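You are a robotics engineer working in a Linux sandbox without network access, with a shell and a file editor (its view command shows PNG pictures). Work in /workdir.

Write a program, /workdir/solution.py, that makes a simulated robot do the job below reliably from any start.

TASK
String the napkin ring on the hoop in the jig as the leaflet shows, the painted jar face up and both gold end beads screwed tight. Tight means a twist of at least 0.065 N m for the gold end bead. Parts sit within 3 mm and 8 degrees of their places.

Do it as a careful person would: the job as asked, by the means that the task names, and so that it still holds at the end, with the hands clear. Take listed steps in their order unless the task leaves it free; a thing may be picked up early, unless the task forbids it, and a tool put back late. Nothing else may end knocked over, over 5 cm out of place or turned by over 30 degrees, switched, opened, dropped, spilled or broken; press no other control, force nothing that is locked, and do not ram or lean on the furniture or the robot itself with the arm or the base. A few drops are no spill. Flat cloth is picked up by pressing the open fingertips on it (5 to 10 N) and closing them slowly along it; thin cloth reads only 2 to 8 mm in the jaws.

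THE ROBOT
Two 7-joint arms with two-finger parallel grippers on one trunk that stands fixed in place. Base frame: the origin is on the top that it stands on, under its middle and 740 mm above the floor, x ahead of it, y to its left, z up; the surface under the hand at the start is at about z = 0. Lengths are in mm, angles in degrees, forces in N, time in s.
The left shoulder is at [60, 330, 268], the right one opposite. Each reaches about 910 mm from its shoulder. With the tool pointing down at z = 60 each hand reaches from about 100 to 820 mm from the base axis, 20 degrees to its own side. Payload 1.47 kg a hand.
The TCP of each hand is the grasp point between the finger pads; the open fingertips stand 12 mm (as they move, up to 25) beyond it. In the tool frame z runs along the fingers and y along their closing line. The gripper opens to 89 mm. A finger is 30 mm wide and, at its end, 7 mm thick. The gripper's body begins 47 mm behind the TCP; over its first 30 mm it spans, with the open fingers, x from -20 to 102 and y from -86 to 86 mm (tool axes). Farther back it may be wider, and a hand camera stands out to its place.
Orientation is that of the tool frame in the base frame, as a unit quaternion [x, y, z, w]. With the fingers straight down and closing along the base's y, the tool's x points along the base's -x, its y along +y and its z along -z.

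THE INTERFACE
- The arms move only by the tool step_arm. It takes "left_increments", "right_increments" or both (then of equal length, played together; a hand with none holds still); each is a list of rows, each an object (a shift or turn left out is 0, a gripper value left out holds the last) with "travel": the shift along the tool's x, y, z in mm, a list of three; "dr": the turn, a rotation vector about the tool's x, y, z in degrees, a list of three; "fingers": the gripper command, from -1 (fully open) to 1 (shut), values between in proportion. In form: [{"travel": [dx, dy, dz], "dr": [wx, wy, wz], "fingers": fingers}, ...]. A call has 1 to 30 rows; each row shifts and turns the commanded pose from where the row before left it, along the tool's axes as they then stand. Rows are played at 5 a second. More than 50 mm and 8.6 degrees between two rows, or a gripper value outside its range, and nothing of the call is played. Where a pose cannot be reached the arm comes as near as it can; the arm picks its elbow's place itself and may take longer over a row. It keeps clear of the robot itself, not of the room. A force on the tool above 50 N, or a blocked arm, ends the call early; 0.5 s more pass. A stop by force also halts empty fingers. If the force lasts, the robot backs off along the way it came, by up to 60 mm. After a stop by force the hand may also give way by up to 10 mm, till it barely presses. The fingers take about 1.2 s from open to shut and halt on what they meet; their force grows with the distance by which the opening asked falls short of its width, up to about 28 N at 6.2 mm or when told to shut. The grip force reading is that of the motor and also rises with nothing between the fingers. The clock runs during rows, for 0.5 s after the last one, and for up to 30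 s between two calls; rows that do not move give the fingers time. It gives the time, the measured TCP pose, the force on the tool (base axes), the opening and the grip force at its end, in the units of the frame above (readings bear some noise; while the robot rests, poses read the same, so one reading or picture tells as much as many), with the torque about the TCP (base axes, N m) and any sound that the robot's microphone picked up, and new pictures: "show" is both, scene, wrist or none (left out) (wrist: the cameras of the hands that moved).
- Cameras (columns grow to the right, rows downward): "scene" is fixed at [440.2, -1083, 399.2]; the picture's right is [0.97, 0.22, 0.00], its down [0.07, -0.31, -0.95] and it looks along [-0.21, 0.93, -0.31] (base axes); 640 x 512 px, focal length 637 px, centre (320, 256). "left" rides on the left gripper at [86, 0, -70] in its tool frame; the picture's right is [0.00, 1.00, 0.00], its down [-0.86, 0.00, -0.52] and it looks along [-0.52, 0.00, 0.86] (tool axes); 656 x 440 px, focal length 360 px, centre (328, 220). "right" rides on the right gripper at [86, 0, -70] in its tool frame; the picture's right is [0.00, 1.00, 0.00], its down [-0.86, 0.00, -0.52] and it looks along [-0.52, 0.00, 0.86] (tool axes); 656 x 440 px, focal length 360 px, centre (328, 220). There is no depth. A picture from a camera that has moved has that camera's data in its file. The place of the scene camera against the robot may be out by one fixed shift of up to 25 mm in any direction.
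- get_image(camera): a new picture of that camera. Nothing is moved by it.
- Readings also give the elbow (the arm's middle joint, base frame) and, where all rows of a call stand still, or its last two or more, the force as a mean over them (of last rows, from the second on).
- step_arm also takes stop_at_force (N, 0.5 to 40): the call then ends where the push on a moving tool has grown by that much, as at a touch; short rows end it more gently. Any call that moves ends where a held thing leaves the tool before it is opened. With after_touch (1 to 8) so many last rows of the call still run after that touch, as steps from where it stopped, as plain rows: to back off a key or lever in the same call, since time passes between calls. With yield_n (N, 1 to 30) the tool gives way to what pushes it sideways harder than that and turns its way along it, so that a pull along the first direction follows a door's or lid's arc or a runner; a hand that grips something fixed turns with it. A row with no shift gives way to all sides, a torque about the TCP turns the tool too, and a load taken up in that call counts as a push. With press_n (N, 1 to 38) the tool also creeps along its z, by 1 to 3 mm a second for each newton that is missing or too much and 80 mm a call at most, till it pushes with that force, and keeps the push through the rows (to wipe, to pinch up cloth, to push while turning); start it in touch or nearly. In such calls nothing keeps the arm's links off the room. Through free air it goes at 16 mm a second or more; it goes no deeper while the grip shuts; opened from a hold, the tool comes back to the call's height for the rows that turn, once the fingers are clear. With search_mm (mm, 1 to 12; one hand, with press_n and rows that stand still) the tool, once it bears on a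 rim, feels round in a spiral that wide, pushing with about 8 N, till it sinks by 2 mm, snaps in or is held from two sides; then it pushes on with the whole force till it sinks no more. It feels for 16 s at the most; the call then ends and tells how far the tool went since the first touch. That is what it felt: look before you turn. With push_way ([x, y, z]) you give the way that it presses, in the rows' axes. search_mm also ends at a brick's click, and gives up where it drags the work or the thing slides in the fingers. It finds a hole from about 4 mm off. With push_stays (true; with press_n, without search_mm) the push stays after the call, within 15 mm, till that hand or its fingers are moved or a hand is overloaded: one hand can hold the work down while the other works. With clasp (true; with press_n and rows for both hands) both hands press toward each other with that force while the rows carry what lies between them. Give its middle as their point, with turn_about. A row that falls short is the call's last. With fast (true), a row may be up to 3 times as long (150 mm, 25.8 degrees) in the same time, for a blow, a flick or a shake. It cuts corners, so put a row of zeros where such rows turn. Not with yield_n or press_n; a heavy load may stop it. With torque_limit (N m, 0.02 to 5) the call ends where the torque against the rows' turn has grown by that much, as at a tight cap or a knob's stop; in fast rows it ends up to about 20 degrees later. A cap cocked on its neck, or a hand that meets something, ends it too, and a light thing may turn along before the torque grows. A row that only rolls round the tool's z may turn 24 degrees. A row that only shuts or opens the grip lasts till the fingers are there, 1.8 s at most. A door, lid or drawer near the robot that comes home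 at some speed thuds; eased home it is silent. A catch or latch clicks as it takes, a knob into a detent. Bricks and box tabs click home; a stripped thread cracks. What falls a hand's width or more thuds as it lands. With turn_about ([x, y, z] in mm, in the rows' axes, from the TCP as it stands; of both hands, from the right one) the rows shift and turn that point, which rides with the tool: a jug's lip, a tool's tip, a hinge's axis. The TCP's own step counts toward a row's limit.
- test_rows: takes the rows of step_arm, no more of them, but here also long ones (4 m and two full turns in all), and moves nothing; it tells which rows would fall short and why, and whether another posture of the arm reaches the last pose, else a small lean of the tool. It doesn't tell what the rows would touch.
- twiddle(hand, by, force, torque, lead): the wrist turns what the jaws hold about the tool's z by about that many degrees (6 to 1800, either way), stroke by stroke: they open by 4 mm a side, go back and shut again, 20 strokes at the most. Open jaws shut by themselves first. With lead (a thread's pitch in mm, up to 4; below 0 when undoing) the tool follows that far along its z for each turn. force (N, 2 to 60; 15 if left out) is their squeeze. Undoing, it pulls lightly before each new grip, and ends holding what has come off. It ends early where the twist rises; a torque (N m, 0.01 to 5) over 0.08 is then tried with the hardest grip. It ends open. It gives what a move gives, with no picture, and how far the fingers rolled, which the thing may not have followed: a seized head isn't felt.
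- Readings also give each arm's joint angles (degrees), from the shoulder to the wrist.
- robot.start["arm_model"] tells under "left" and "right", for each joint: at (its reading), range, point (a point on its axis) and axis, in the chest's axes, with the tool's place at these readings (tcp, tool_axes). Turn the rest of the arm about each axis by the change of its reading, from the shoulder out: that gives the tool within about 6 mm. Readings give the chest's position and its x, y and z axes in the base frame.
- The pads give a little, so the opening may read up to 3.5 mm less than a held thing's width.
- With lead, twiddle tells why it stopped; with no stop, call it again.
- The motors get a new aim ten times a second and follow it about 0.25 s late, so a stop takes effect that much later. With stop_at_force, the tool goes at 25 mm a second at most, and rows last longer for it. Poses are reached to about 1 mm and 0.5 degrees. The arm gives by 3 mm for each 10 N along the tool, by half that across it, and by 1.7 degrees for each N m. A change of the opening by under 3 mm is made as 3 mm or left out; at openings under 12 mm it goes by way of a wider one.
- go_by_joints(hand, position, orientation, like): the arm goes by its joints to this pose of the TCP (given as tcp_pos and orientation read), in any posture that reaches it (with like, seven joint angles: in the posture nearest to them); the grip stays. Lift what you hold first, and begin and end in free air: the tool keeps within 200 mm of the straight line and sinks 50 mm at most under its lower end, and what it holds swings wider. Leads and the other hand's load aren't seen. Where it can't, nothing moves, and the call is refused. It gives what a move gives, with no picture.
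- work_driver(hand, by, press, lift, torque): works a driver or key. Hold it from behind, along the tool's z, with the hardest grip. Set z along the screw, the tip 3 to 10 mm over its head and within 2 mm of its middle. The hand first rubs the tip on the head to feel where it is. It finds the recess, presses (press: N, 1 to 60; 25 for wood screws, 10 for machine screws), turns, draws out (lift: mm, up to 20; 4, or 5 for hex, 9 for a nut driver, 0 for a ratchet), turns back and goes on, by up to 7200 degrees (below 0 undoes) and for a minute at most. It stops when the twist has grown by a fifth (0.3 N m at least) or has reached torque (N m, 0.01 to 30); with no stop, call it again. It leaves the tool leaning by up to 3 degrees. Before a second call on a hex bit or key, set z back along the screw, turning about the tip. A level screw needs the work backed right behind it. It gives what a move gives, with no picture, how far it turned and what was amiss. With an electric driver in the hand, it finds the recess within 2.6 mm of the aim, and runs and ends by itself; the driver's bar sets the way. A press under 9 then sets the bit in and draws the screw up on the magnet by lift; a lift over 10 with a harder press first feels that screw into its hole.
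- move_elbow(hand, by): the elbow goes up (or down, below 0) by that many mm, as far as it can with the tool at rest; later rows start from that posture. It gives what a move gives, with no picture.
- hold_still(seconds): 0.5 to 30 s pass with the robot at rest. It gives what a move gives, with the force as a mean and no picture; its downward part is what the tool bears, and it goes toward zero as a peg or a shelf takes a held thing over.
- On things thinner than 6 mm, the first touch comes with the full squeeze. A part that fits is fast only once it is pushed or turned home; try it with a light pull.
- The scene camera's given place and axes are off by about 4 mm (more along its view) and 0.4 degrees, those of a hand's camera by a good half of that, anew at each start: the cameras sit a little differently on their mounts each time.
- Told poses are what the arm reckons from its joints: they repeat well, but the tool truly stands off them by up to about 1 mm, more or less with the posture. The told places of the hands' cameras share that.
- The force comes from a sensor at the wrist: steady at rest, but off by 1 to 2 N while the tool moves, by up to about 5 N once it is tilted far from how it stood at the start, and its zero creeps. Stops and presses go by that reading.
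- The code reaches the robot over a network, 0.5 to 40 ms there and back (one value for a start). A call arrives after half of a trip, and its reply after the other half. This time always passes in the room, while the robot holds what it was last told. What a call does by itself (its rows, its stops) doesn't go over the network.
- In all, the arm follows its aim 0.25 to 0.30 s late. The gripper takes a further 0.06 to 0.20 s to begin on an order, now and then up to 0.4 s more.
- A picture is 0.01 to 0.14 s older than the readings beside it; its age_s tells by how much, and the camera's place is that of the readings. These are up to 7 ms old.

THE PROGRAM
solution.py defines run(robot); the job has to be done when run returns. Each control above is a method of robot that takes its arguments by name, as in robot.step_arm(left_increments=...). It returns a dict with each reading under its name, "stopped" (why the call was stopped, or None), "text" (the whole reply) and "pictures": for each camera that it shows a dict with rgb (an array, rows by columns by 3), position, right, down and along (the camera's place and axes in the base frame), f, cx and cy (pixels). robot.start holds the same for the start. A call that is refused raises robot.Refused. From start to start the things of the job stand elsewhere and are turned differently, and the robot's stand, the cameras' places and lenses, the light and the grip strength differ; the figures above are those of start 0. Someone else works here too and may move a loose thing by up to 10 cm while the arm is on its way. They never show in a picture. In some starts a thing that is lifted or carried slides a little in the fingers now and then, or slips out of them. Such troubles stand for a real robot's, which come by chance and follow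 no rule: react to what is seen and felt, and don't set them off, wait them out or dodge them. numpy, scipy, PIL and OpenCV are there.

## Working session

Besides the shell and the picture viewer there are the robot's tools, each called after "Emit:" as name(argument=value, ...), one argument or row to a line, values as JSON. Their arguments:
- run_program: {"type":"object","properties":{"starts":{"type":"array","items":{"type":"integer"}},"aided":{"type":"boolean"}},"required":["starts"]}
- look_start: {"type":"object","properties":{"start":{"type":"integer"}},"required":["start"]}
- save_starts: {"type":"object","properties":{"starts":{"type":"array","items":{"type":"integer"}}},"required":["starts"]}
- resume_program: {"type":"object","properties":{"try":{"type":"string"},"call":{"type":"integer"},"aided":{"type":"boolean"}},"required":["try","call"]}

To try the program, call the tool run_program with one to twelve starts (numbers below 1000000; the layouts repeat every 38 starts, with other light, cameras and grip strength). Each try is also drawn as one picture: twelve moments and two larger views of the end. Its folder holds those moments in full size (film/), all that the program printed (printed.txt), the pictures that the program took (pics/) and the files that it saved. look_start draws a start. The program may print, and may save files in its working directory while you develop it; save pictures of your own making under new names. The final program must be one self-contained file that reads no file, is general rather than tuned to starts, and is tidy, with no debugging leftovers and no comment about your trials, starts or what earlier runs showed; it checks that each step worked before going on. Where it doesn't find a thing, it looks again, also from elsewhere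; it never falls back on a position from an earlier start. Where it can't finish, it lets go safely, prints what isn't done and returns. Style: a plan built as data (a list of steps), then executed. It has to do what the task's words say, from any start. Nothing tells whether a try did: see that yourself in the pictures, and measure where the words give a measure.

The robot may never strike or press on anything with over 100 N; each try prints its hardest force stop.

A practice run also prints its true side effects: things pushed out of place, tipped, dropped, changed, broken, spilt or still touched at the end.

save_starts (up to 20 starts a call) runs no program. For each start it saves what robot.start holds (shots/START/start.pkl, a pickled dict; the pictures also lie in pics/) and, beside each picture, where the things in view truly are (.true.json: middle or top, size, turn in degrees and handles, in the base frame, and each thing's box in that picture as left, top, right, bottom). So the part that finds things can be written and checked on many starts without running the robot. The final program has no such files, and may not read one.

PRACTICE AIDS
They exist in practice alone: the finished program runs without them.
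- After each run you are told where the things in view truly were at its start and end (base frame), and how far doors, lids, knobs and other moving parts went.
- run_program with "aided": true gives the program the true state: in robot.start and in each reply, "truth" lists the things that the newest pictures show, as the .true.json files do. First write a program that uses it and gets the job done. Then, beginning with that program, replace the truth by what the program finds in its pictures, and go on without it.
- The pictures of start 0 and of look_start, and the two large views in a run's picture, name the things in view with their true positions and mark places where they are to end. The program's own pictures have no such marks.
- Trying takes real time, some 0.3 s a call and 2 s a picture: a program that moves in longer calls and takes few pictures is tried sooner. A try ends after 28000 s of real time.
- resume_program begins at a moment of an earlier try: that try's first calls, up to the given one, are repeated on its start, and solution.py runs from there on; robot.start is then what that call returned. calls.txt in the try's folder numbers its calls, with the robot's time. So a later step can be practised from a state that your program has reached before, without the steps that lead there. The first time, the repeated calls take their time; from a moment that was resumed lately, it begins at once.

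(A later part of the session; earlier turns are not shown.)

View /workdir/v/a.png

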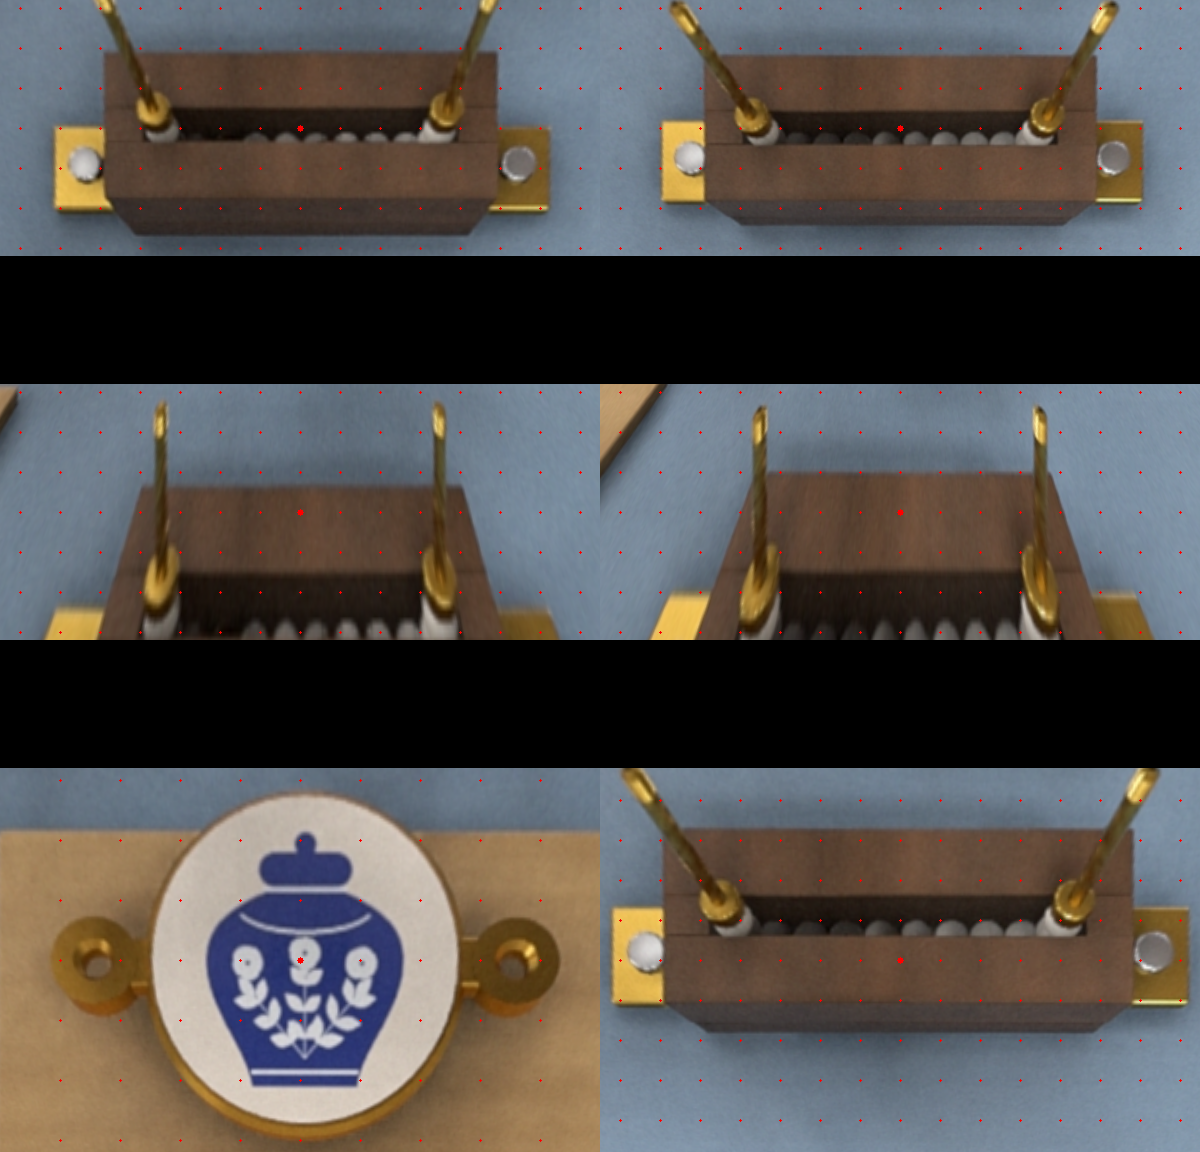

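```bash
cd /workdir; ls; ls src runs; wc -l src/*; cat src/a_head.py src/b_geom.py
```

```text
crop.py
dv.py
grip.py
kin0.py
ld.py
lib0.py
mast.py
mont.py
pics
runs
shots
solution.py
src
start0
t_cal.py
t_cal2.py
t_col.py
t_dim.py
tab.py
v
runs:
002_start1
004_start0
005_start0
006_start18
007_start18
008_start18
009_start18
010_start114
010_start115
010_start116
010_start117
010_start118
010_start120
010_start123
010_start125
010_start128
010_start129
010_start130
010_start132

src:
a_head.py
b_geom.py
c1_view.py
c_stub.py
d_arm.py
k_test.py
z_survey.py
   13 src/a_head.py
  224 src/b_geom.py
  155 src/c1_view.py
    3 src/c_stub.py
  168 src/d_arm.py
   64 src/k_test.py
   21 src/z_survey.py
  648 total
"""Strings the napkin ring on the hoop in its jig: on each post a blue bead, a white bead,
then the jar medallion over both, then a gold end bead screwed tight on each.

Lengths are in mm, angles in degrees, forces in N, all in the robot's base frame.
"""
import itertools
from dataclasses import dataclass, field

import cv2
import numpy as np
from scipy import ndimage
from scipy.spatial.transform import Rotation


# ---------------------------------------------------------------- geometry

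UP = np.array([0.0, 0.0, 1.0])


class Trouble(Exception):
    """A move or a check has failed."""


def turn(axis, degrees):
    """Rotation matrix, or a stack of them, about the x, y or z axis."""
    a = np.radians(np.asarray(degrees, float))
    i, j = {"x": (1, 2), "y": (2, 0), "z": (0, 1)}[axis]
    R = np.tile(np.eye(3), a.shape + (1, 1))
    R[..., i, i] = R[..., j, j] = np.cos(a)
    R[..., j, i] = np.sin(a)
    R[..., i, j] = -np.sin(a)
    return R


def tool_axes(yaw, lean=0.0):
    """Fingers down, the camera looking toward yaw; a positive lean lifts the camera."""
    return turn("z", yaw) @ turn("y", lean) @ np.diag([-1.0, 1.0, -1.0])


def norm(v):
    return np.linalg.norm(v, axis=-1)


def unit(v):
    return v / np.maximum(norm(v), 1e-9)[..., None]


def wrap(degrees, period=360.0):
    return (degrees + period / 2) % period - period / 2


def heading(v):
    return np.degrees(np.arctan2(v[1], v[0]))


def angle(a, b):
    return np.degrees(np.arccos(np.clip(np.sum(unit(a) * unit(b), -1), -1, 1)))


def grid(*axes):
    """All points of a grid, one a row."""
    return np.stack(np.meshgrid(*axes, indexing="ij"), -1).reshape(-1, len(axes)).astype(float)


def ring(count):
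    """Unit vectors round the z axis."""
    return turn("z", np.arange(count) * 360.0 / count)[:, :, 0]


def all_ways(count):
    """Unit vectors spread evenly over the sphere."""
    z = 1 - (2 * np.arange(count) + 1) / count
    return turn("z", np.arange(count) * 137.508)[:, :, 0] * np.sqrt(1 - z * z)[:, None] + np.outer(z, UP)


@dataclass
class Frame:
    """Where a thing stands: a point of it and its turn about the vertical."""
    at: np.ndarray
    yaw: float

    def place(self, local):
        return self.at + np.asarray(local, float) @ turn("z", self.yaw).T

    def local(self, points):
        return (np.asarray(points, float) - self.at) @ turn("z", self.yaw)


# ---------------------------------------------------------------- the arm's build

UPPER_ARM = np.array([52.5, 0.0, 293.0])
FOREARM = np.array([-77.5, 0.0, 342.5])
WRIST = np.array([-76.0, 0.0, 246.7])
OPEN = 88.8


def tip_reach(opening):
    """How far the fingertips stand beyond the TCP."""
    return float(np.interp(opening, [0, 13, 22, 31, 44, 55, 67, 78, OPEN],
                           [24.3, 25.3, 25.4, 24.9, 23.6, 21.9, 19.5, 16.4, 12.4]))


def hand_boxes(opening):
    """The gripper with its camera as boxes (low corner, high corner) in the tool frame."""
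    pad, tip = opening / 2, tip_reach(opening)
    boxes = [((-16, -pad - 46, -70), (16, pad + 46, tip - 56)),
             ((-24, -53, -100), (24, 53, -45)),
             ((-38, -50, -160), (38, 50, -80)),
             ((20, -16, -125), (104, 16, -50))]
    for thick, top, end in ((7, tip - 12, tip), (13.5, tip - 38, tip - 12), (30, tip - 58, tip - 38)):
        boxes += [((-15, pad, top), (15, pad + thick, end)), ((-15, -pad - thick, top), (15, -pad, end))]
    return np.array(boxes, float)


class Kinematics:
    """Forward and inverse kinematics of one arm."""

    def __init__(self, start, side):
        model = start["arm_model"][side]
        self.shoulder = np.add(model["point"][0], start["chest position"])
        sign = np.sign(model["axis"][0][2])
        self.signs = np.array([sign, 1, sign, 1, sign, 1, sign])
        self.range = np.array(model["range"], float)

    def forward(self, q):
        """TCP, tool axes, elbow and wrist for joint angles q (one set or many)."""
        q = np.asarray(q, float) * self.signs
        upper = turn("z", q[..., 0]) @ turn("y", q[..., 1]) @ turn("z", q[..., 2])
        fore = upper @ turn("y", q[..., 3])
        hand = fore @ turn("z", q[..., 4]) @ turn("y", q[..., 5])
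        elbow = self.shoulder + upper @ UPPER_ARM
        wrist = elbow + fore @ FOREARM
        return wrist + hand @ WRIST, hand @ turn("z", q[..., 6] + 180), elbow, wrist

    def inverse(self, p, R):
        """Postures that reach a pose, found in closed form for each of many last joint angles."""
        q7 = np.arange(-165.0, 166.0, 3.0)
        hand = R @ turn("z", -q7 - 180)
        span = p - hand @ WRIST - self.shoulder
        bend = (norm(span) ** 2 - norm(UPPER_ARM) ** 2 - norm(FOREARM) ** 2) / (2 * norm(UPPER_ARM) * norm(FOREARM))
        q7, hand, span, bend = (a[np.abs(bend) < 0.97] for a in (q7, hand, span, bend))
        q4 = np.degrees(np.arccos(bend)) + angle(UPPER_ARM, FOREARM)
        knee = turn("y", q4)
        line, side = unit(UPPER_ARM + knee @ FOREARM), np.broadcast_to([0.0, 1.0, 0.0], span.shape)
        rest = np.stack([line, np.cross(side, line), side], 1)
        fore = np.einsum("nij,nj->ni", rest, knee[:, :, 2])
        # The elbow swings round the shoulder-wrist line till the forearm is square to the wrist's hinge.
        line, hinge = unit(span), hand[:, :, 1]
        along = np.sum(line * hinge, 1)
        across = hinge - along[:, None] * line
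        swing = -fore[:, 0] * along / (fore[:, 1] * np.maximum(norm(across), 1e-9))
        found = []
        for way in (1, -1):
            aside = way * np.sqrt(np.clip(1 - swing ** 2, 0, 1))
            out = swing[:, None] * unit(across) + aside[:, None] * np.cross(line, unit(across))
            upper = np.stack([line, out, np.cross(line, out)], -1) @ rest
            W = np.swapaxes(upper @ knee, 1, 2) @ hand
            q = np.degrees([np.arctan2(upper[:, 1, 2], upper[:, 0, 2]), np.arccos(np.clip(upper[:, 2, 2], -1, 1)),
                            np.arctan2(upper[:, 2, 1], -upper[:, 2, 0]), np.radians(q4),
                            np.arctan2(-W[:, 0, 1], W[:, 1, 1]), np.arctan2(-W[:, 2, 0], W[:, 2, 2]),
                            np.radians(q7)]).T[np.abs(swing) <= 1]
            found += [q, wrap(q * [1, -1, 1, 1, 1, 1, 1] + [180, 0, 180, 0, 0, 0, 0])]
        q = np.vstack(found) * self.signs
        return q[self.slack(q).min(1) > 4]

    def slack(self, q):
        return np.minimum(q - self.range[:, 0], self.range[:, 1] - q)

    def strain(self, q):
        """How awkward postures are: elbow low, links twisted, joints near their ends."""
        _, _, elbow, wrist = self.forward(q)
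        line = unit(wrist - self.shoulder)
        out = elbow - self.shoulder
        out = unit(out - np.sum(out * line, -1)[..., None] * line)
        swing = angle(out, UP - line[..., 2:] * line)
        tight = np.clip(1 - self.slack(q) / [25, 25, 25, 18, 25, 25, 45], 0, 1)
        return (swing / 30) ** 2 + (q[..., 2] / 90) ** 2 + (q[..., 4] / 90) ** 2 + 3 * (tight ** 2).sum(-1)


# ---------------------------------------------------------------- what is in the way

def balls(points, radius):
    points = np.reshape(points, (-1, 3))
    return np.column_stack([points, np.full(len(points), float(radius))])


def block(low, high, radius):
    """Balls that line the inside of a box."""
    low, high = np.add(low, radius), np.subtract(high, radius)
    points = grid(*[np.linspace(a, b, int(np.ceil((b - a) / (1.2 * radius))) + 1) for a, b in zip(low, high)])
    return points[(np.isclose(points, low) | np.isclose(points, high)).any(1)]


def rod(a, b, radius):
    return balls(np.linspace(a, b, int(norm(np.subtract(b, a)) / radius) + 2), radius)


def trunk():
    """The camera mast between the arms, with its foot and bracket."""
    foot = np.vstack([ring(36) * 44 + z * UP for z in (6, 15, 25, 35)] + [ring(18) * 30 + z * UP for z in (50, 70)])
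    return np.vstack([balls(foot, 9), balls(block((-110, -27, 82), (82, 27, 98), 8), 13),
                      rod((0, 0, 98), (-150, 0, 700), 26)])


class Room:
    """Obstacles as balls (x, y, z, radius), by name, above a level that the hand keeps over."""

    def __init__(self):
        self.things = {"trunk": trunk()}
        self.level = 0.0

    def cloud(self, without=()):
        return np.vstack([points for name, points in self.things.items() if name not in without])


def hand_gap(cloud, p, R, boxes, level=0.0):
    """Least distances of the hand at a pose from the obstacles and from the level below."""
    middle, half = boxes.mean(1), (boxes[:, 1] - boxes[:, 0]) / 2
    height = (p[2] + middle @ R[2] - half @ np.abs(R[2])).min() - level
    local = (cloud[:, :3] - p) @ R
    near = (np.abs(local - [30, 0, -65]) < np.add([120, 135, 135], cloud[:, 3:])).all(1)
    outside = np.maximum(np.abs(local[near, None] - middle) - half, 0)
    gaps = np.sqrt(np.einsum("ijk,ijk->ij", outside, outside).min(1, initial=1e6)) - cloud[near, 3]
    return gaps.min(initial=40.0), height


def link_balls(kinematics, q):
    """Balls along the links, from the shoulder to the gripper's flange."""
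    p, R, elbow, wrist = kinematics.forward(q)
    return np.vstack([rod(kinematics.shoulder, elbow, 62), rod(elbow, wrist, 56),
                      rod(p - 250 * R[:, 2], p - 175 * R[:, 2], 48)])


def ball_gap(a, b):
    squares = (a[:, :3] ** 2).sum(1)[:, None] + (b[:, :3] ** 2).sum(1) - 2 * a[:, :3] @ b[:, :3].T
    return (np.sqrt(np.maximum(squares, 0)) - a[:, 3:] - b[:, 3]).min()
```

```bash
cd /workdir; cat src/c1_view.py src/d_arm.py src/z_survey.py
```

```text
# ---------------------------------------------------------------- pictures

CAMERA_AT = np.array([86.0, 0.0, -70.0])
CAMERA_TILT = 31.27
CAMERA_AXES = np.array([[0.0, 1, 0], [-1, 0, 0], [0, 0, 1]]) @ turn("y", CAMERA_TILT)
TABLE_HUE = np.array([-0.17, 0.14])


def sample(image, uv):
    """An image's values at pixel places of any shape; NaN outside it."""
    rows = np.float32(uv - 0.5).reshape(-1, uv.shape[-2], 2)
    values = cv2.remap(image, rows, None, cv2.INTER_LINEAR, borderValue=(np.nan,) * 4)
    return values.reshape(uv.shape[:-1] + image.shape[2:])


class View:
    """A picture with its camera. Its tones are brightness and two hues, as logarithms relative to the table."""

    def __init__(self, picture, at, axes, table=None):
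        self.at, self.axes, self.f = at, axes, picture["f"]
        self.middle = np.array([picture["cx"], picture["cy"]])
        self.rgb = np.float32(picture["rgb"])
        r, g, b = np.log(self.rgb + 6).transpose(2, 0, 1)
        tones = np.dstack([0.3 * r + 0.55 * g + 0.15 * b, r - g, b - g])
        self.table = self.table_tone(tones, table)
        self.tones = np.float32(tones - self.table)

    @staticmethod
    def table_tone(tones, known):
        few = cv2.blur(tones, (5, 5))[::4, ::4].reshape(-1, 3)
        hue = TABLE_HUE if known is None else known[1:]
        for spread in (0.2, 0.12, 0.07) if known is None else (0.1, 0.06):
            like = few[(norm(few[:, 1:] - hue) < spread) & (few[:, 0] > 4.1)]
            if len(like) < 600:
                return np.r_[4.9, TABLE_HUE] if known is None else known
            hue = np.median(like[:, 1:], 0)
        return np.r_[np.percentile(like[:, 0], 60), hue]

    def project(self, points):
        local = (points - self.at) @ self.axes.T
        depth = local[..., 2:]
        return np.where(depth > 20, self.middle + self.f * local[..., :2] / np.maximum(depth, 20), -1e4)

    def at_points(self, points, image=None):
        return sample(self.tones if image is None else image, self.project(points))

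    def way_to(self, point):
        return unit(point - self.at)

    def slide(self, point, z):
        """The point at height z that shows at the same pixel."""
        return self.at + (point - self.at) * (z - self.at[2]) / (point[2] - self.at[2])

    def facing(self, point):
        """Two unit vectors square to the line of sight to a point."""
        way = self.way_to(point)
        right = unit(np.cross(self.axes[1], way))
        return np.array([right, np.cross(way, right)])

    def hide(self, corners):
        """Blanks the convex body with these corners."""
        uv = self.project(corners)
        hull = cv2.convexHull(np.int32(np.round(uv[uv[:, 0] > -1e4])))
        self.tones[cv2.fillConvexPoly(np.zeros(self.tones.shape[:2], np.uint8), hull, 1) > 0] = np.nan


def find_edges(image, uv, normals, reach, rising=False):
    """How far along each normal the nearest strong edge lies (pixels), and how strong it is."""
    steps = np.arange(-reach - 2, reach + 2.01, 0.25)
    profile = sample(image, uv[:, None] + steps[:, None] * normals[:, None]).reshape(len(uv), len(steps), -1)
    slope = ndimage.gaussian_filter1d(profile, 2.5, axis=1, order=1, truncate=3)[:, 7:-7] * 4
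    slope = np.nan_to_num(slope[..., 0] if rising else norm(slope))
    steps, rows = steps[7:-7], np.arange(len(uv))
    peak = 1 + np.argmax((slope * np.exp(-0.4 * (steps / reach) ** 2))[:, 1:-1], 1)
    before, top, after = slope[rows, peak - 1], slope[rows, peak], slope[rows, peak + 1]
    shift = np.clip(0.5 * (before - after) / np.minimum(before - 2 * top + after, -1e-9), -2, 2)
    return steps[peak] + 0.25 * shift, np.where(np.isnan(profile).any((1, 2)), 0, top)


def fit_outline(outline, images, guess, spread, reaches, weak, rising=False):
    """Fits an outline to the edges in images. outline(x) gives, for each image, the pixel places of
    its points and of points a little further along it. Returns x and the share of points on an edge."""
    x, guess, spread = (np.array(a, float) for a in (guess, guess, spread))
    for reach in reaches:
        targets, normals, weights = [], [], []
        for image, (uv, further) in zip(images, outline(x)):
            normal = unit(further - uv) @ [[0, -1], [1, 0]]
            offset, strength = find_edges(image, uv, normal, reach, rising)
            targets.append(uv + offset[:, None] * normal)
            normals.append(normal)
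            weights.append(np.clip(strength / weak - 1, 0, 1))
        targets, normals, weights = map(np.concatenate, (targets, normals, weights))

        def misses(x):
            return np.sum((np.vstack([uv for uv, _ in outline(x)]) - targets) * normals, 1)

        miss = misses(x)
        slopes = np.column_stack([(misses(x + step) - miss) / step.sum() for step in np.diag(spread) * 0.01])
        change = np.zeros(len(x))
        for width in np.geomspace(reach, 0.15 * reach + 0.2, 8):
            weighted = slopes.T * weights / (1 + ((miss + slopes @ change) / width) ** 2) ** 2
            change = -np.linalg.solve(weighted @ slopes + np.diag(spread ** -2.0),
                                      weighted @ miss + (x - guess) / spread ** 2)
        x = x + change
    return x, np.mean((np.abs(misses(x)) < 0.9) & (weights > 0))


class Mount:
    """How the camera truly sits on the hand, found from where the open fingers show in its pictures."""

    EDGES = np.array([[[15, -52.29, 2], [15, -52.22, 9.5]],
                      [[15, -50.5, 11.05], [15, -47, 11.05]],
                      [[11, -44.4, 10.7], [-10, -44.4, 10.6]],
                      [[-14.06, -44.4, 6], [-14.02, -44.4, -12]]], float)

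    def __init__(self):
        self.at, self.axes, self.table = CAMERA_AT, CAMERA_AXES, None

    @staticmethod
    def placed(x):
        return CAMERA_AT + x[:3], CAMERA_AXES @ Rotation.from_rotvec(x[3:], degrees=True).as_matrix()

    def calibrate(self, pictures):
        edges = np.vstack([self.EDGES, self.EDGES[:, ::-1] * [1, -1, 1]])
        points = np.vstack([np.linspace(a, b, 12) for a, b in edges])
        further = points + np.repeat(unit(edges[:, 1] - edges[:, 0]), 12, 0)
        camera = View(pictures[0], self.at, self.axes)

        def outline(x):
            camera.at, camera.axes = self.placed(x)
            return [(camera.project(points), camera.project(further))] * len(pictures)

        images = [np.float32(picture["rgb"]).mean(2) for picture in pictures]
        darkest = ndimage.gaussian_filter(np.minimum(np.mean(images, 0), 90), 1.5)
        spread = np.array([3, 3, 3, 0.05, 0.05, 0.2])
        shifts = grid(*[np.arange(-6, 6.1, 1.0)] * 3)
        scores = []
        for shift in shifts:
            uv, ahead = outline(np.r_[shift, 0, 0, 0])[0]
            out = 2.5 * unit(ahead - uv) @ [[0, -1], [1, 0]]
            scores.append(np.nansum(sample(darkest, uv + out) - sample(darkest, uv - out)))
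        guess = np.r_[shifts[np.argmax(scores)], 0, 0, 0]
        x, share = fit_outline(outline, images, guess, spread, (4, 2, 1.5), 4.0, rising=True)
        self.at, self.axes = self.placed(x)
        self.debug = x, share, points, further
        return share > 0.6

    def view(self, picture, p, R, opening):
        view = View(picture, p + R @ self.at, self.axes @ R.T, self.table)
        self.table = view.table
        for low, high in hand_boxes(opening)[4:]:
            view.hide(p + grid(*zip(low - 0.4, high + 0.4)) @ R.T)
        return view


# ---------------------------------------------------------------- moving an arm

class Arm:
    """One arm: free moves by its joints round the obstacles, short moves in straight lines."""

    def __init__(self, robot, side, room):
        self.robot, self.side, self.room = robot, side, room
        self.kinematics = Kinematics(robot.start, side)
        self.reply = robot.start
        self.aim = self.pose()
        self.load = np.zeros((0, 2, 3))
        self.mount = Mount(robot.start["pictures"][side], *self.pose())
        self.other = None
        self.parked = False

    def read(self, name):
        return np.array(self.reply[f"{self.side}_{name}"], float)

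    def pose(self):
        return self.read("tcp_pos"), Rotation.from_quat(self.read("orientation")).as_matrix()

    def joints(self):
        return self.read("joint angles")

    def opening(self):
        return float(self.read("gripper_width"))

    def boxes(self, opening=None):
        return np.vstack([hand_boxes(self.opening() if opening is None else opening), self.load])

    def column(self):
        shoulder = self.kinematics.shoulder
        return np.vstack([rod(shoulder * [1, 1, 0], shoulder - 80 * UP, 54), balls(shoulder, 95),
                          balls(ring(36) * 59 + shoulder * [1, 1, 0] + 4 * UP, 7)])

    def body(self, q):
        """The whole arm in a posture, as an obstacle to the other one."""
        p, R, _, _ = self.kinematics.forward(q)
        hand = balls(p + np.array([[0, 0, -30], [40, 0, -90]]) @ R.T, 85)
        return np.vstack([self.column(), link_balls(self.kinematics, q), hand])

    def obstacles(self, without=()):
        """What the links and what the hand must keep clear of, with the other arm at its rest."""
        rest = self.other.rest_posture if self.other.rest_posture is not None else self.other.joints()
        cloud = np.vstack([self.room.cloud(without), self.other.body(rest)])
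        return cloud, np.vstack([cloud, self.column()])

    def link_gap(self, q, cloud):
        links = link_balls(self.kinematics, q)
        return min(ball_gap(links, cloud), (links[3:, 2] - links[3:, 3]).min())

    def posture(self, p, R, like=None):
        """The easiest posture for a pose that keeps the links clear, and its strain."""
        options = self.kinematics.inverse(p, R)
        if not len(options):
            return None, np.inf
        strain = self.kinematics.strain(options)
        cost = strain if like is None else strain + (norm(options - like) / 40) ** 2
        cloud = self.obstacles()[0]
        for i in np.argsort(cost)[:24]:
            if strain[i] < 9 and self.link_gap(options[i], cloud) > 8:
                return options[i], strain[i]
        return None, np.inf

    def gap(self, q, clouds, boxes):
        p, R, _, _ = self.kinematics.forward(q)
        return min(*hand_gap(clouds[1], p, R, boxes, self.room.level), self.link_gap(q, clouds[0]) + 6)

    def route(self, goal):
        """Postures that lead to the goal by straight, clear moves of the joints."""
        start, clouds, boxes = self.joints(), self.obstacles(), self.boxes()
        wanted = min(14, self.gap(start, clouds, boxes) - 1.5, self.gap(goal, clouds, boxes) - 1.5)
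        known = {}

        def clear(a, b):
            key = a.tobytes() + b.tobytes()
            if key not in known:
                count = int(np.abs(b - a) @ [11, 11, 6, 9, 4, 5, 2] / 12) + 2
                steps = np.linspace(a, b, count)[np.argsort(np.arange(count) * 0.618 % 1)]
                known[key] = all(self.gap(q, clouds, boxes) >= wanted for q in steps)
            return known[key]

        def ways_out(q):
            p, R, _, _ = self.kinematics.forward(q)
            inward = unit((self.kinematics.shoulder - p) * [1, 1, 0])
            stops = [p - 70 * R[:, 2]] + [p + (z - p[2]) * UP + pull * inward
                                          for z, pull in ((160, 0), (250, 0), (360, 0), (360, 100)) if z > p[2]]
            postures = (self.posture(stop, R, like=q)[0] for stop in stops)
            return [[]] + [[via] for via in postures if via is not None]

        if clear(start, goal):
            return [goal]
        middles = [[]] + [[self.rest_posture]] * (self.rest_posture is not None)
        paths = [[start] + a + b + c + [goal] for a in ways_out(start) for b in middles for c in ways_out(goal)]
        for path in sorted(paths, key=lambda path: np.abs(np.diff(path, axis=0)).sum() + 10 * len(path)):
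            if all(clear(a, b) for a, b in zip(path, path[1:])):
                return path[1:]
        raise Trouble("no clear way for the arm")

    def travel(self, goal):
        """Goes to a posture through free air."""
        if goal is not self.rest_posture:
            self.other.park()
        path = self.route(goal)
        self.parked = False
        for q in path:
            p, R, _, _ = self.kinematics.forward(q)
            try:
                self.reply = self.robot.go_by_joints(hand=self.side, position=p.tolist(), like=q.tolist(),
                                                     orientation=Rotation.from_matrix(R).as_quat().tolist())
            except self.robot.Refused as refusal:
                raise Trouble(f"the arm can't go there ({refusal})") from refusal
            arrived = not self.reply["stopped"] and norm(self.pose()[0] - p) < 4
            self.aim = (p, R) if arrived else self.pose()
            if not arrived:
                raise Trouble(f"the arm was held up ({self.reply['stopped']})")

    def go(self, p, R):
        q, _ = self.posture(p, R)
        if q is None:
            raise Trouble("the pose is out of reach")
        self.travel(q)

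    def park(self):
        if self.rest_posture is not None and not self.parked:
            self.travel(self.rest_posture)
            self.parked = True

    rest_posture = None

    def rows(self, stops, pace):
        """Rows that shift the aim through the given points, by at most pace mm a row."""
        (p, R), rows = self.aim, []
        for stop in stops:
            count = int(np.ceil(norm(stop - p) / pace)) or 1
            rows += [{"travel": ((stop - p) @ R / count).tolist()} for _ in range(count)]
            p = stop
        return rows

    def reaches(self, stops):
        reply = self.robot.test_rows(**{f"{self.side}_increments": self.rows(stops, 40)})
        return "fall short" not in reply["text"]

    def step(self, rows, **options):
        self.reply = self.robot.step_arm(**{f"{self.side}_increments": rows}, **options)

    def shift(self, *stops, pace=20.0, **options):
        """Moves in straight lines without turning; tells whether a touch ended the move."""
        start, R = self.aim
        self.parked = False
        self.step(self.rows(stops, pace), **options)
        touched, end, here = bool(self.reply["stopped"]), stops[-1], self.pose()[0]
        if touched or norm(here - end) > 4:
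            way = unit(end - start)
            on_line = start + way * ((here - start) @ way)
            end = on_line if norm(on_line - here) < 2.5 else here
        self.aim = (end, R)
        return touched

    def fingers(self, opening):
        """Sets the opening; zero squeezes what is between the pads."""
        self.step([{"fingers": float(np.clip(1 - 2 * opening / OPEN, -1, 1))}, {}])

    def look(self):
        picture = self.robot.get_image(camera=self.side)["pictures"][self.side]
        return self.mount.view(picture, self.opening())

import pickle
CAMERA=np.array([86.,0,-70])
def run(robot):
    room=Room(); room.level=285
    L,Rr=Arm(robot,'left',room),Arm(robot,'right',room); L.other,Rr.other=Rr,L
    log=[]; truth={}
    for t in robot.start['truth']: truth[t['name'],tuple(t['centre'])]=t
    for arm in (L,Rr):
        p=arm.aim[0]
        if p[2]<330: arm.shift(np.array([p[0],p[1],330]),pace=30)
    for arm,s in ((L,1),(Rr,-1)):
        q,_=arm.posture(arm.kinematics.shoulder*[1,1,0]+[220,s*250,350],tool_axes(-s*150))
        arm.travel(q); arm.rest_posture=q; arm.parked=True
    for arm,s in ((L,1),(Rr,-1)):
        for (x,y),yaw,lean in (((480,290),-170,31),((720,110),170,31),((470,60),180,25),((320,130),-160,10)):
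            R=tool_axes(s*yaw,lean); p=np.array([x,s*y,435.])-R@CAMERA
            arm.go(p,R)
            r=robot.get_image(camera=arm.side)
            for t in r['truth']: truth[t['name'],tuple(t['centre'])]=t
            log.append((arm.side,r['pictures'][arm.side],{k:v for k,v in arm.reply.items() if k not in('pictures','truth')}))
    pickle.dump((log,list(truth.values()),robot.start),open('log.pkl','wb'))
```

```bash
cd /workdir; cat dv.py ld.py tab.py crop.py; python3 tab.py 0 1
```

```text
import numpy as np, cv2, pickle
def proj(pic,P):
    d=np.asarray(P,float)-pic['position']
    z=d@pic['along']
    return np.stack([pic['cx']+pic['f']*(d@pic['right'])/z, pic['cy']+pic['f']*(d@pic['down'])/z],-1)
def virt(pic,c,half,n=200):
    # view straight at c
    d=np.asarray(c,float)-pic['position']; L=np.linalg.norm(d); a=d/L
    r=np.cross(a,[0,0,1.]); r/=np.linalg.norm(r); dn=np.cross(a,r)
    g=(np.arange(n)-(n-1)/2)/n*2*half
    P=np.asarray(c)+g[None,:,None]*r+g[:,None,None]*dn
    uv=proj(pic,P).astype(np.float32)
    return cv2.remap(pic['rgb'],uv[...,0]-0.5,uv[...,1]-0.5,cv2.INTER_CUBIC)
def sheet(ims,cols,out,labels=None):
    ims=[np.ascontiguousarray(i[:,:,::-1]) if i.ndim==3 else np.dstack([i]*3) for i in ims]
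    if labels:
        for i,l in zip(ims,labels): cv2.putText(i,str(l),(2,12),0,0.42,(0,255,255),1)
    H=max(i.shape[0] for i in ims); W=max(i.shape[1] for i in ims)
    ims=[np.pad(i,((0,H-i.shape[0]),(0,W-i.shape[1]),(0,0))) for i in ims]
    while len(ims)%cols: ims.append(ims[0]*0)
    cv2.imwrite(out,np.vstack([np.hstack(ims[i:i+cols]) for i in range(0,len(ims),cols)]))
import pickle,glob,os
import dv
np.set_printoptions(suppress=True,linewidth=200,precision=2)
def load(f):
    log,truth,st=pickle.load(open(f,'rb')); views=[]
    for side in ('left','right'):
        m=Mount(); m.calibrate([p for s,p,r in log if s==side])
        for s,p,r in log:
            if s==side: views.append(m.view(p,np.array(r[s+'_tcp_pos']),Rotation.from_quat(r[s+'_orientation']).as_matrix(),88.8))
    return views,truth
FILES=sorted(glob.glob('runs/010_*/log.pkl'))
import json,pickle,sys
import numpy as np
for s in map(int,sys.argv[1:]):
    d=pickle.load(open(f'shots/{s}/start.pkl','rb'))
    T={}
    for c in ['scene','left','right']:
        for t in json.load(open(f'shots/{s}/pics/000_{c}.true.json'))['things']:
            T[(t['name'],tuple(t['centre']))]=t
    print('==',s,'L',d['left_tcp_pos'],'R',d['right_tcp_pos'],'cam',d['pictures']['scene']['position'])
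    print('  '+'; '.join(f"{k[0].replace(' bead','').replace('napkin ring ','')} {int(t['centre'][0])},{int(t['centre'][1])},{int(t['centre'][2])} y{int(t['yaw'])}"+(f" t{t['tilt']}" if t['tilt'] else '') for k,t in sorted(T.items())))
import sys,cv2,numpy as np
# usage: crop.py out cols scale file[:x0,y0,x1,y1] ...
out=sys.argv[1]; cols=int(sys.argv[2]); sc=float(sys.argv[3]); ims=[]
for a in sys.argv[4:]:
    f,*c=a.split(':'); im=cv2.imread(f)
    if c:
        x0,y0,x1,y1=map(int,c[0].split(',')); im=im[y0:y1,x0:x1]
    im=cv2.resize(im,None,fx=sc,fy=sc,interpolation=cv2.INTER_CUBIC if sc>1 else cv2.INTER_AREA)
    cv2.putText(im,f.split('/')[-1][:-4],(3,14),0,0.5,(0,255,255),1); ims.append(im)
H=max(i.shape[0] for i in ims); W=max(i.shape[1] for i in ims)
ims=[np.pad(i,((0,H-i.shape[0]),(0,W-i.shape[1]),(0,0))) for i in ims]
while len(ims)%cols: ims.append(ims[0]*0)
cv2.imwrite(out,np.vstack([np.hstack(ims[i:i+cols]) for i in range(0,len(ims),cols)]))
== 0 L [388.9, -42.2, 324.7] R [398.5, -501.7, 344.6] cam [  440.2 -1083.    399.2]
  bead board 173,-67,12 y-45; blue 186,23,8 y86; blue 209,-228,8 y-172; brass hoop 308,-209,46 y-45; gold end 383,-301,6 y-138; gold end 496,-490,7 y-141 t90; jar medallion 436,-409,22 y-65; medallion board 412,-420,10 y-65; leaflet 578,-86,133 y-53; pink 190,-121,22 y-45; pink 192,-49,22 y-45; white 50,-98,8 y110; white 434,-195,8 y57
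== 1 L [344.8, 184.6, 344.3] R [371.3, -124.1, 317.4] cam [1143.9  285.6  599.4]
  blue 690,161,8 y149; blue 756,9,8 y79; brass hoop 435,80,46 y180; gold end 312,179,6 y12; gold end 362,47,6 y133; jar medallion 209,23,22 y179; medallion board 209,50,10 y179; leaflet 515,-140,133 y175; pink 598,99,22 y175; pink 644,43,22 y175; white 479,43,8 y-77; white 682,62,16 y-138
```

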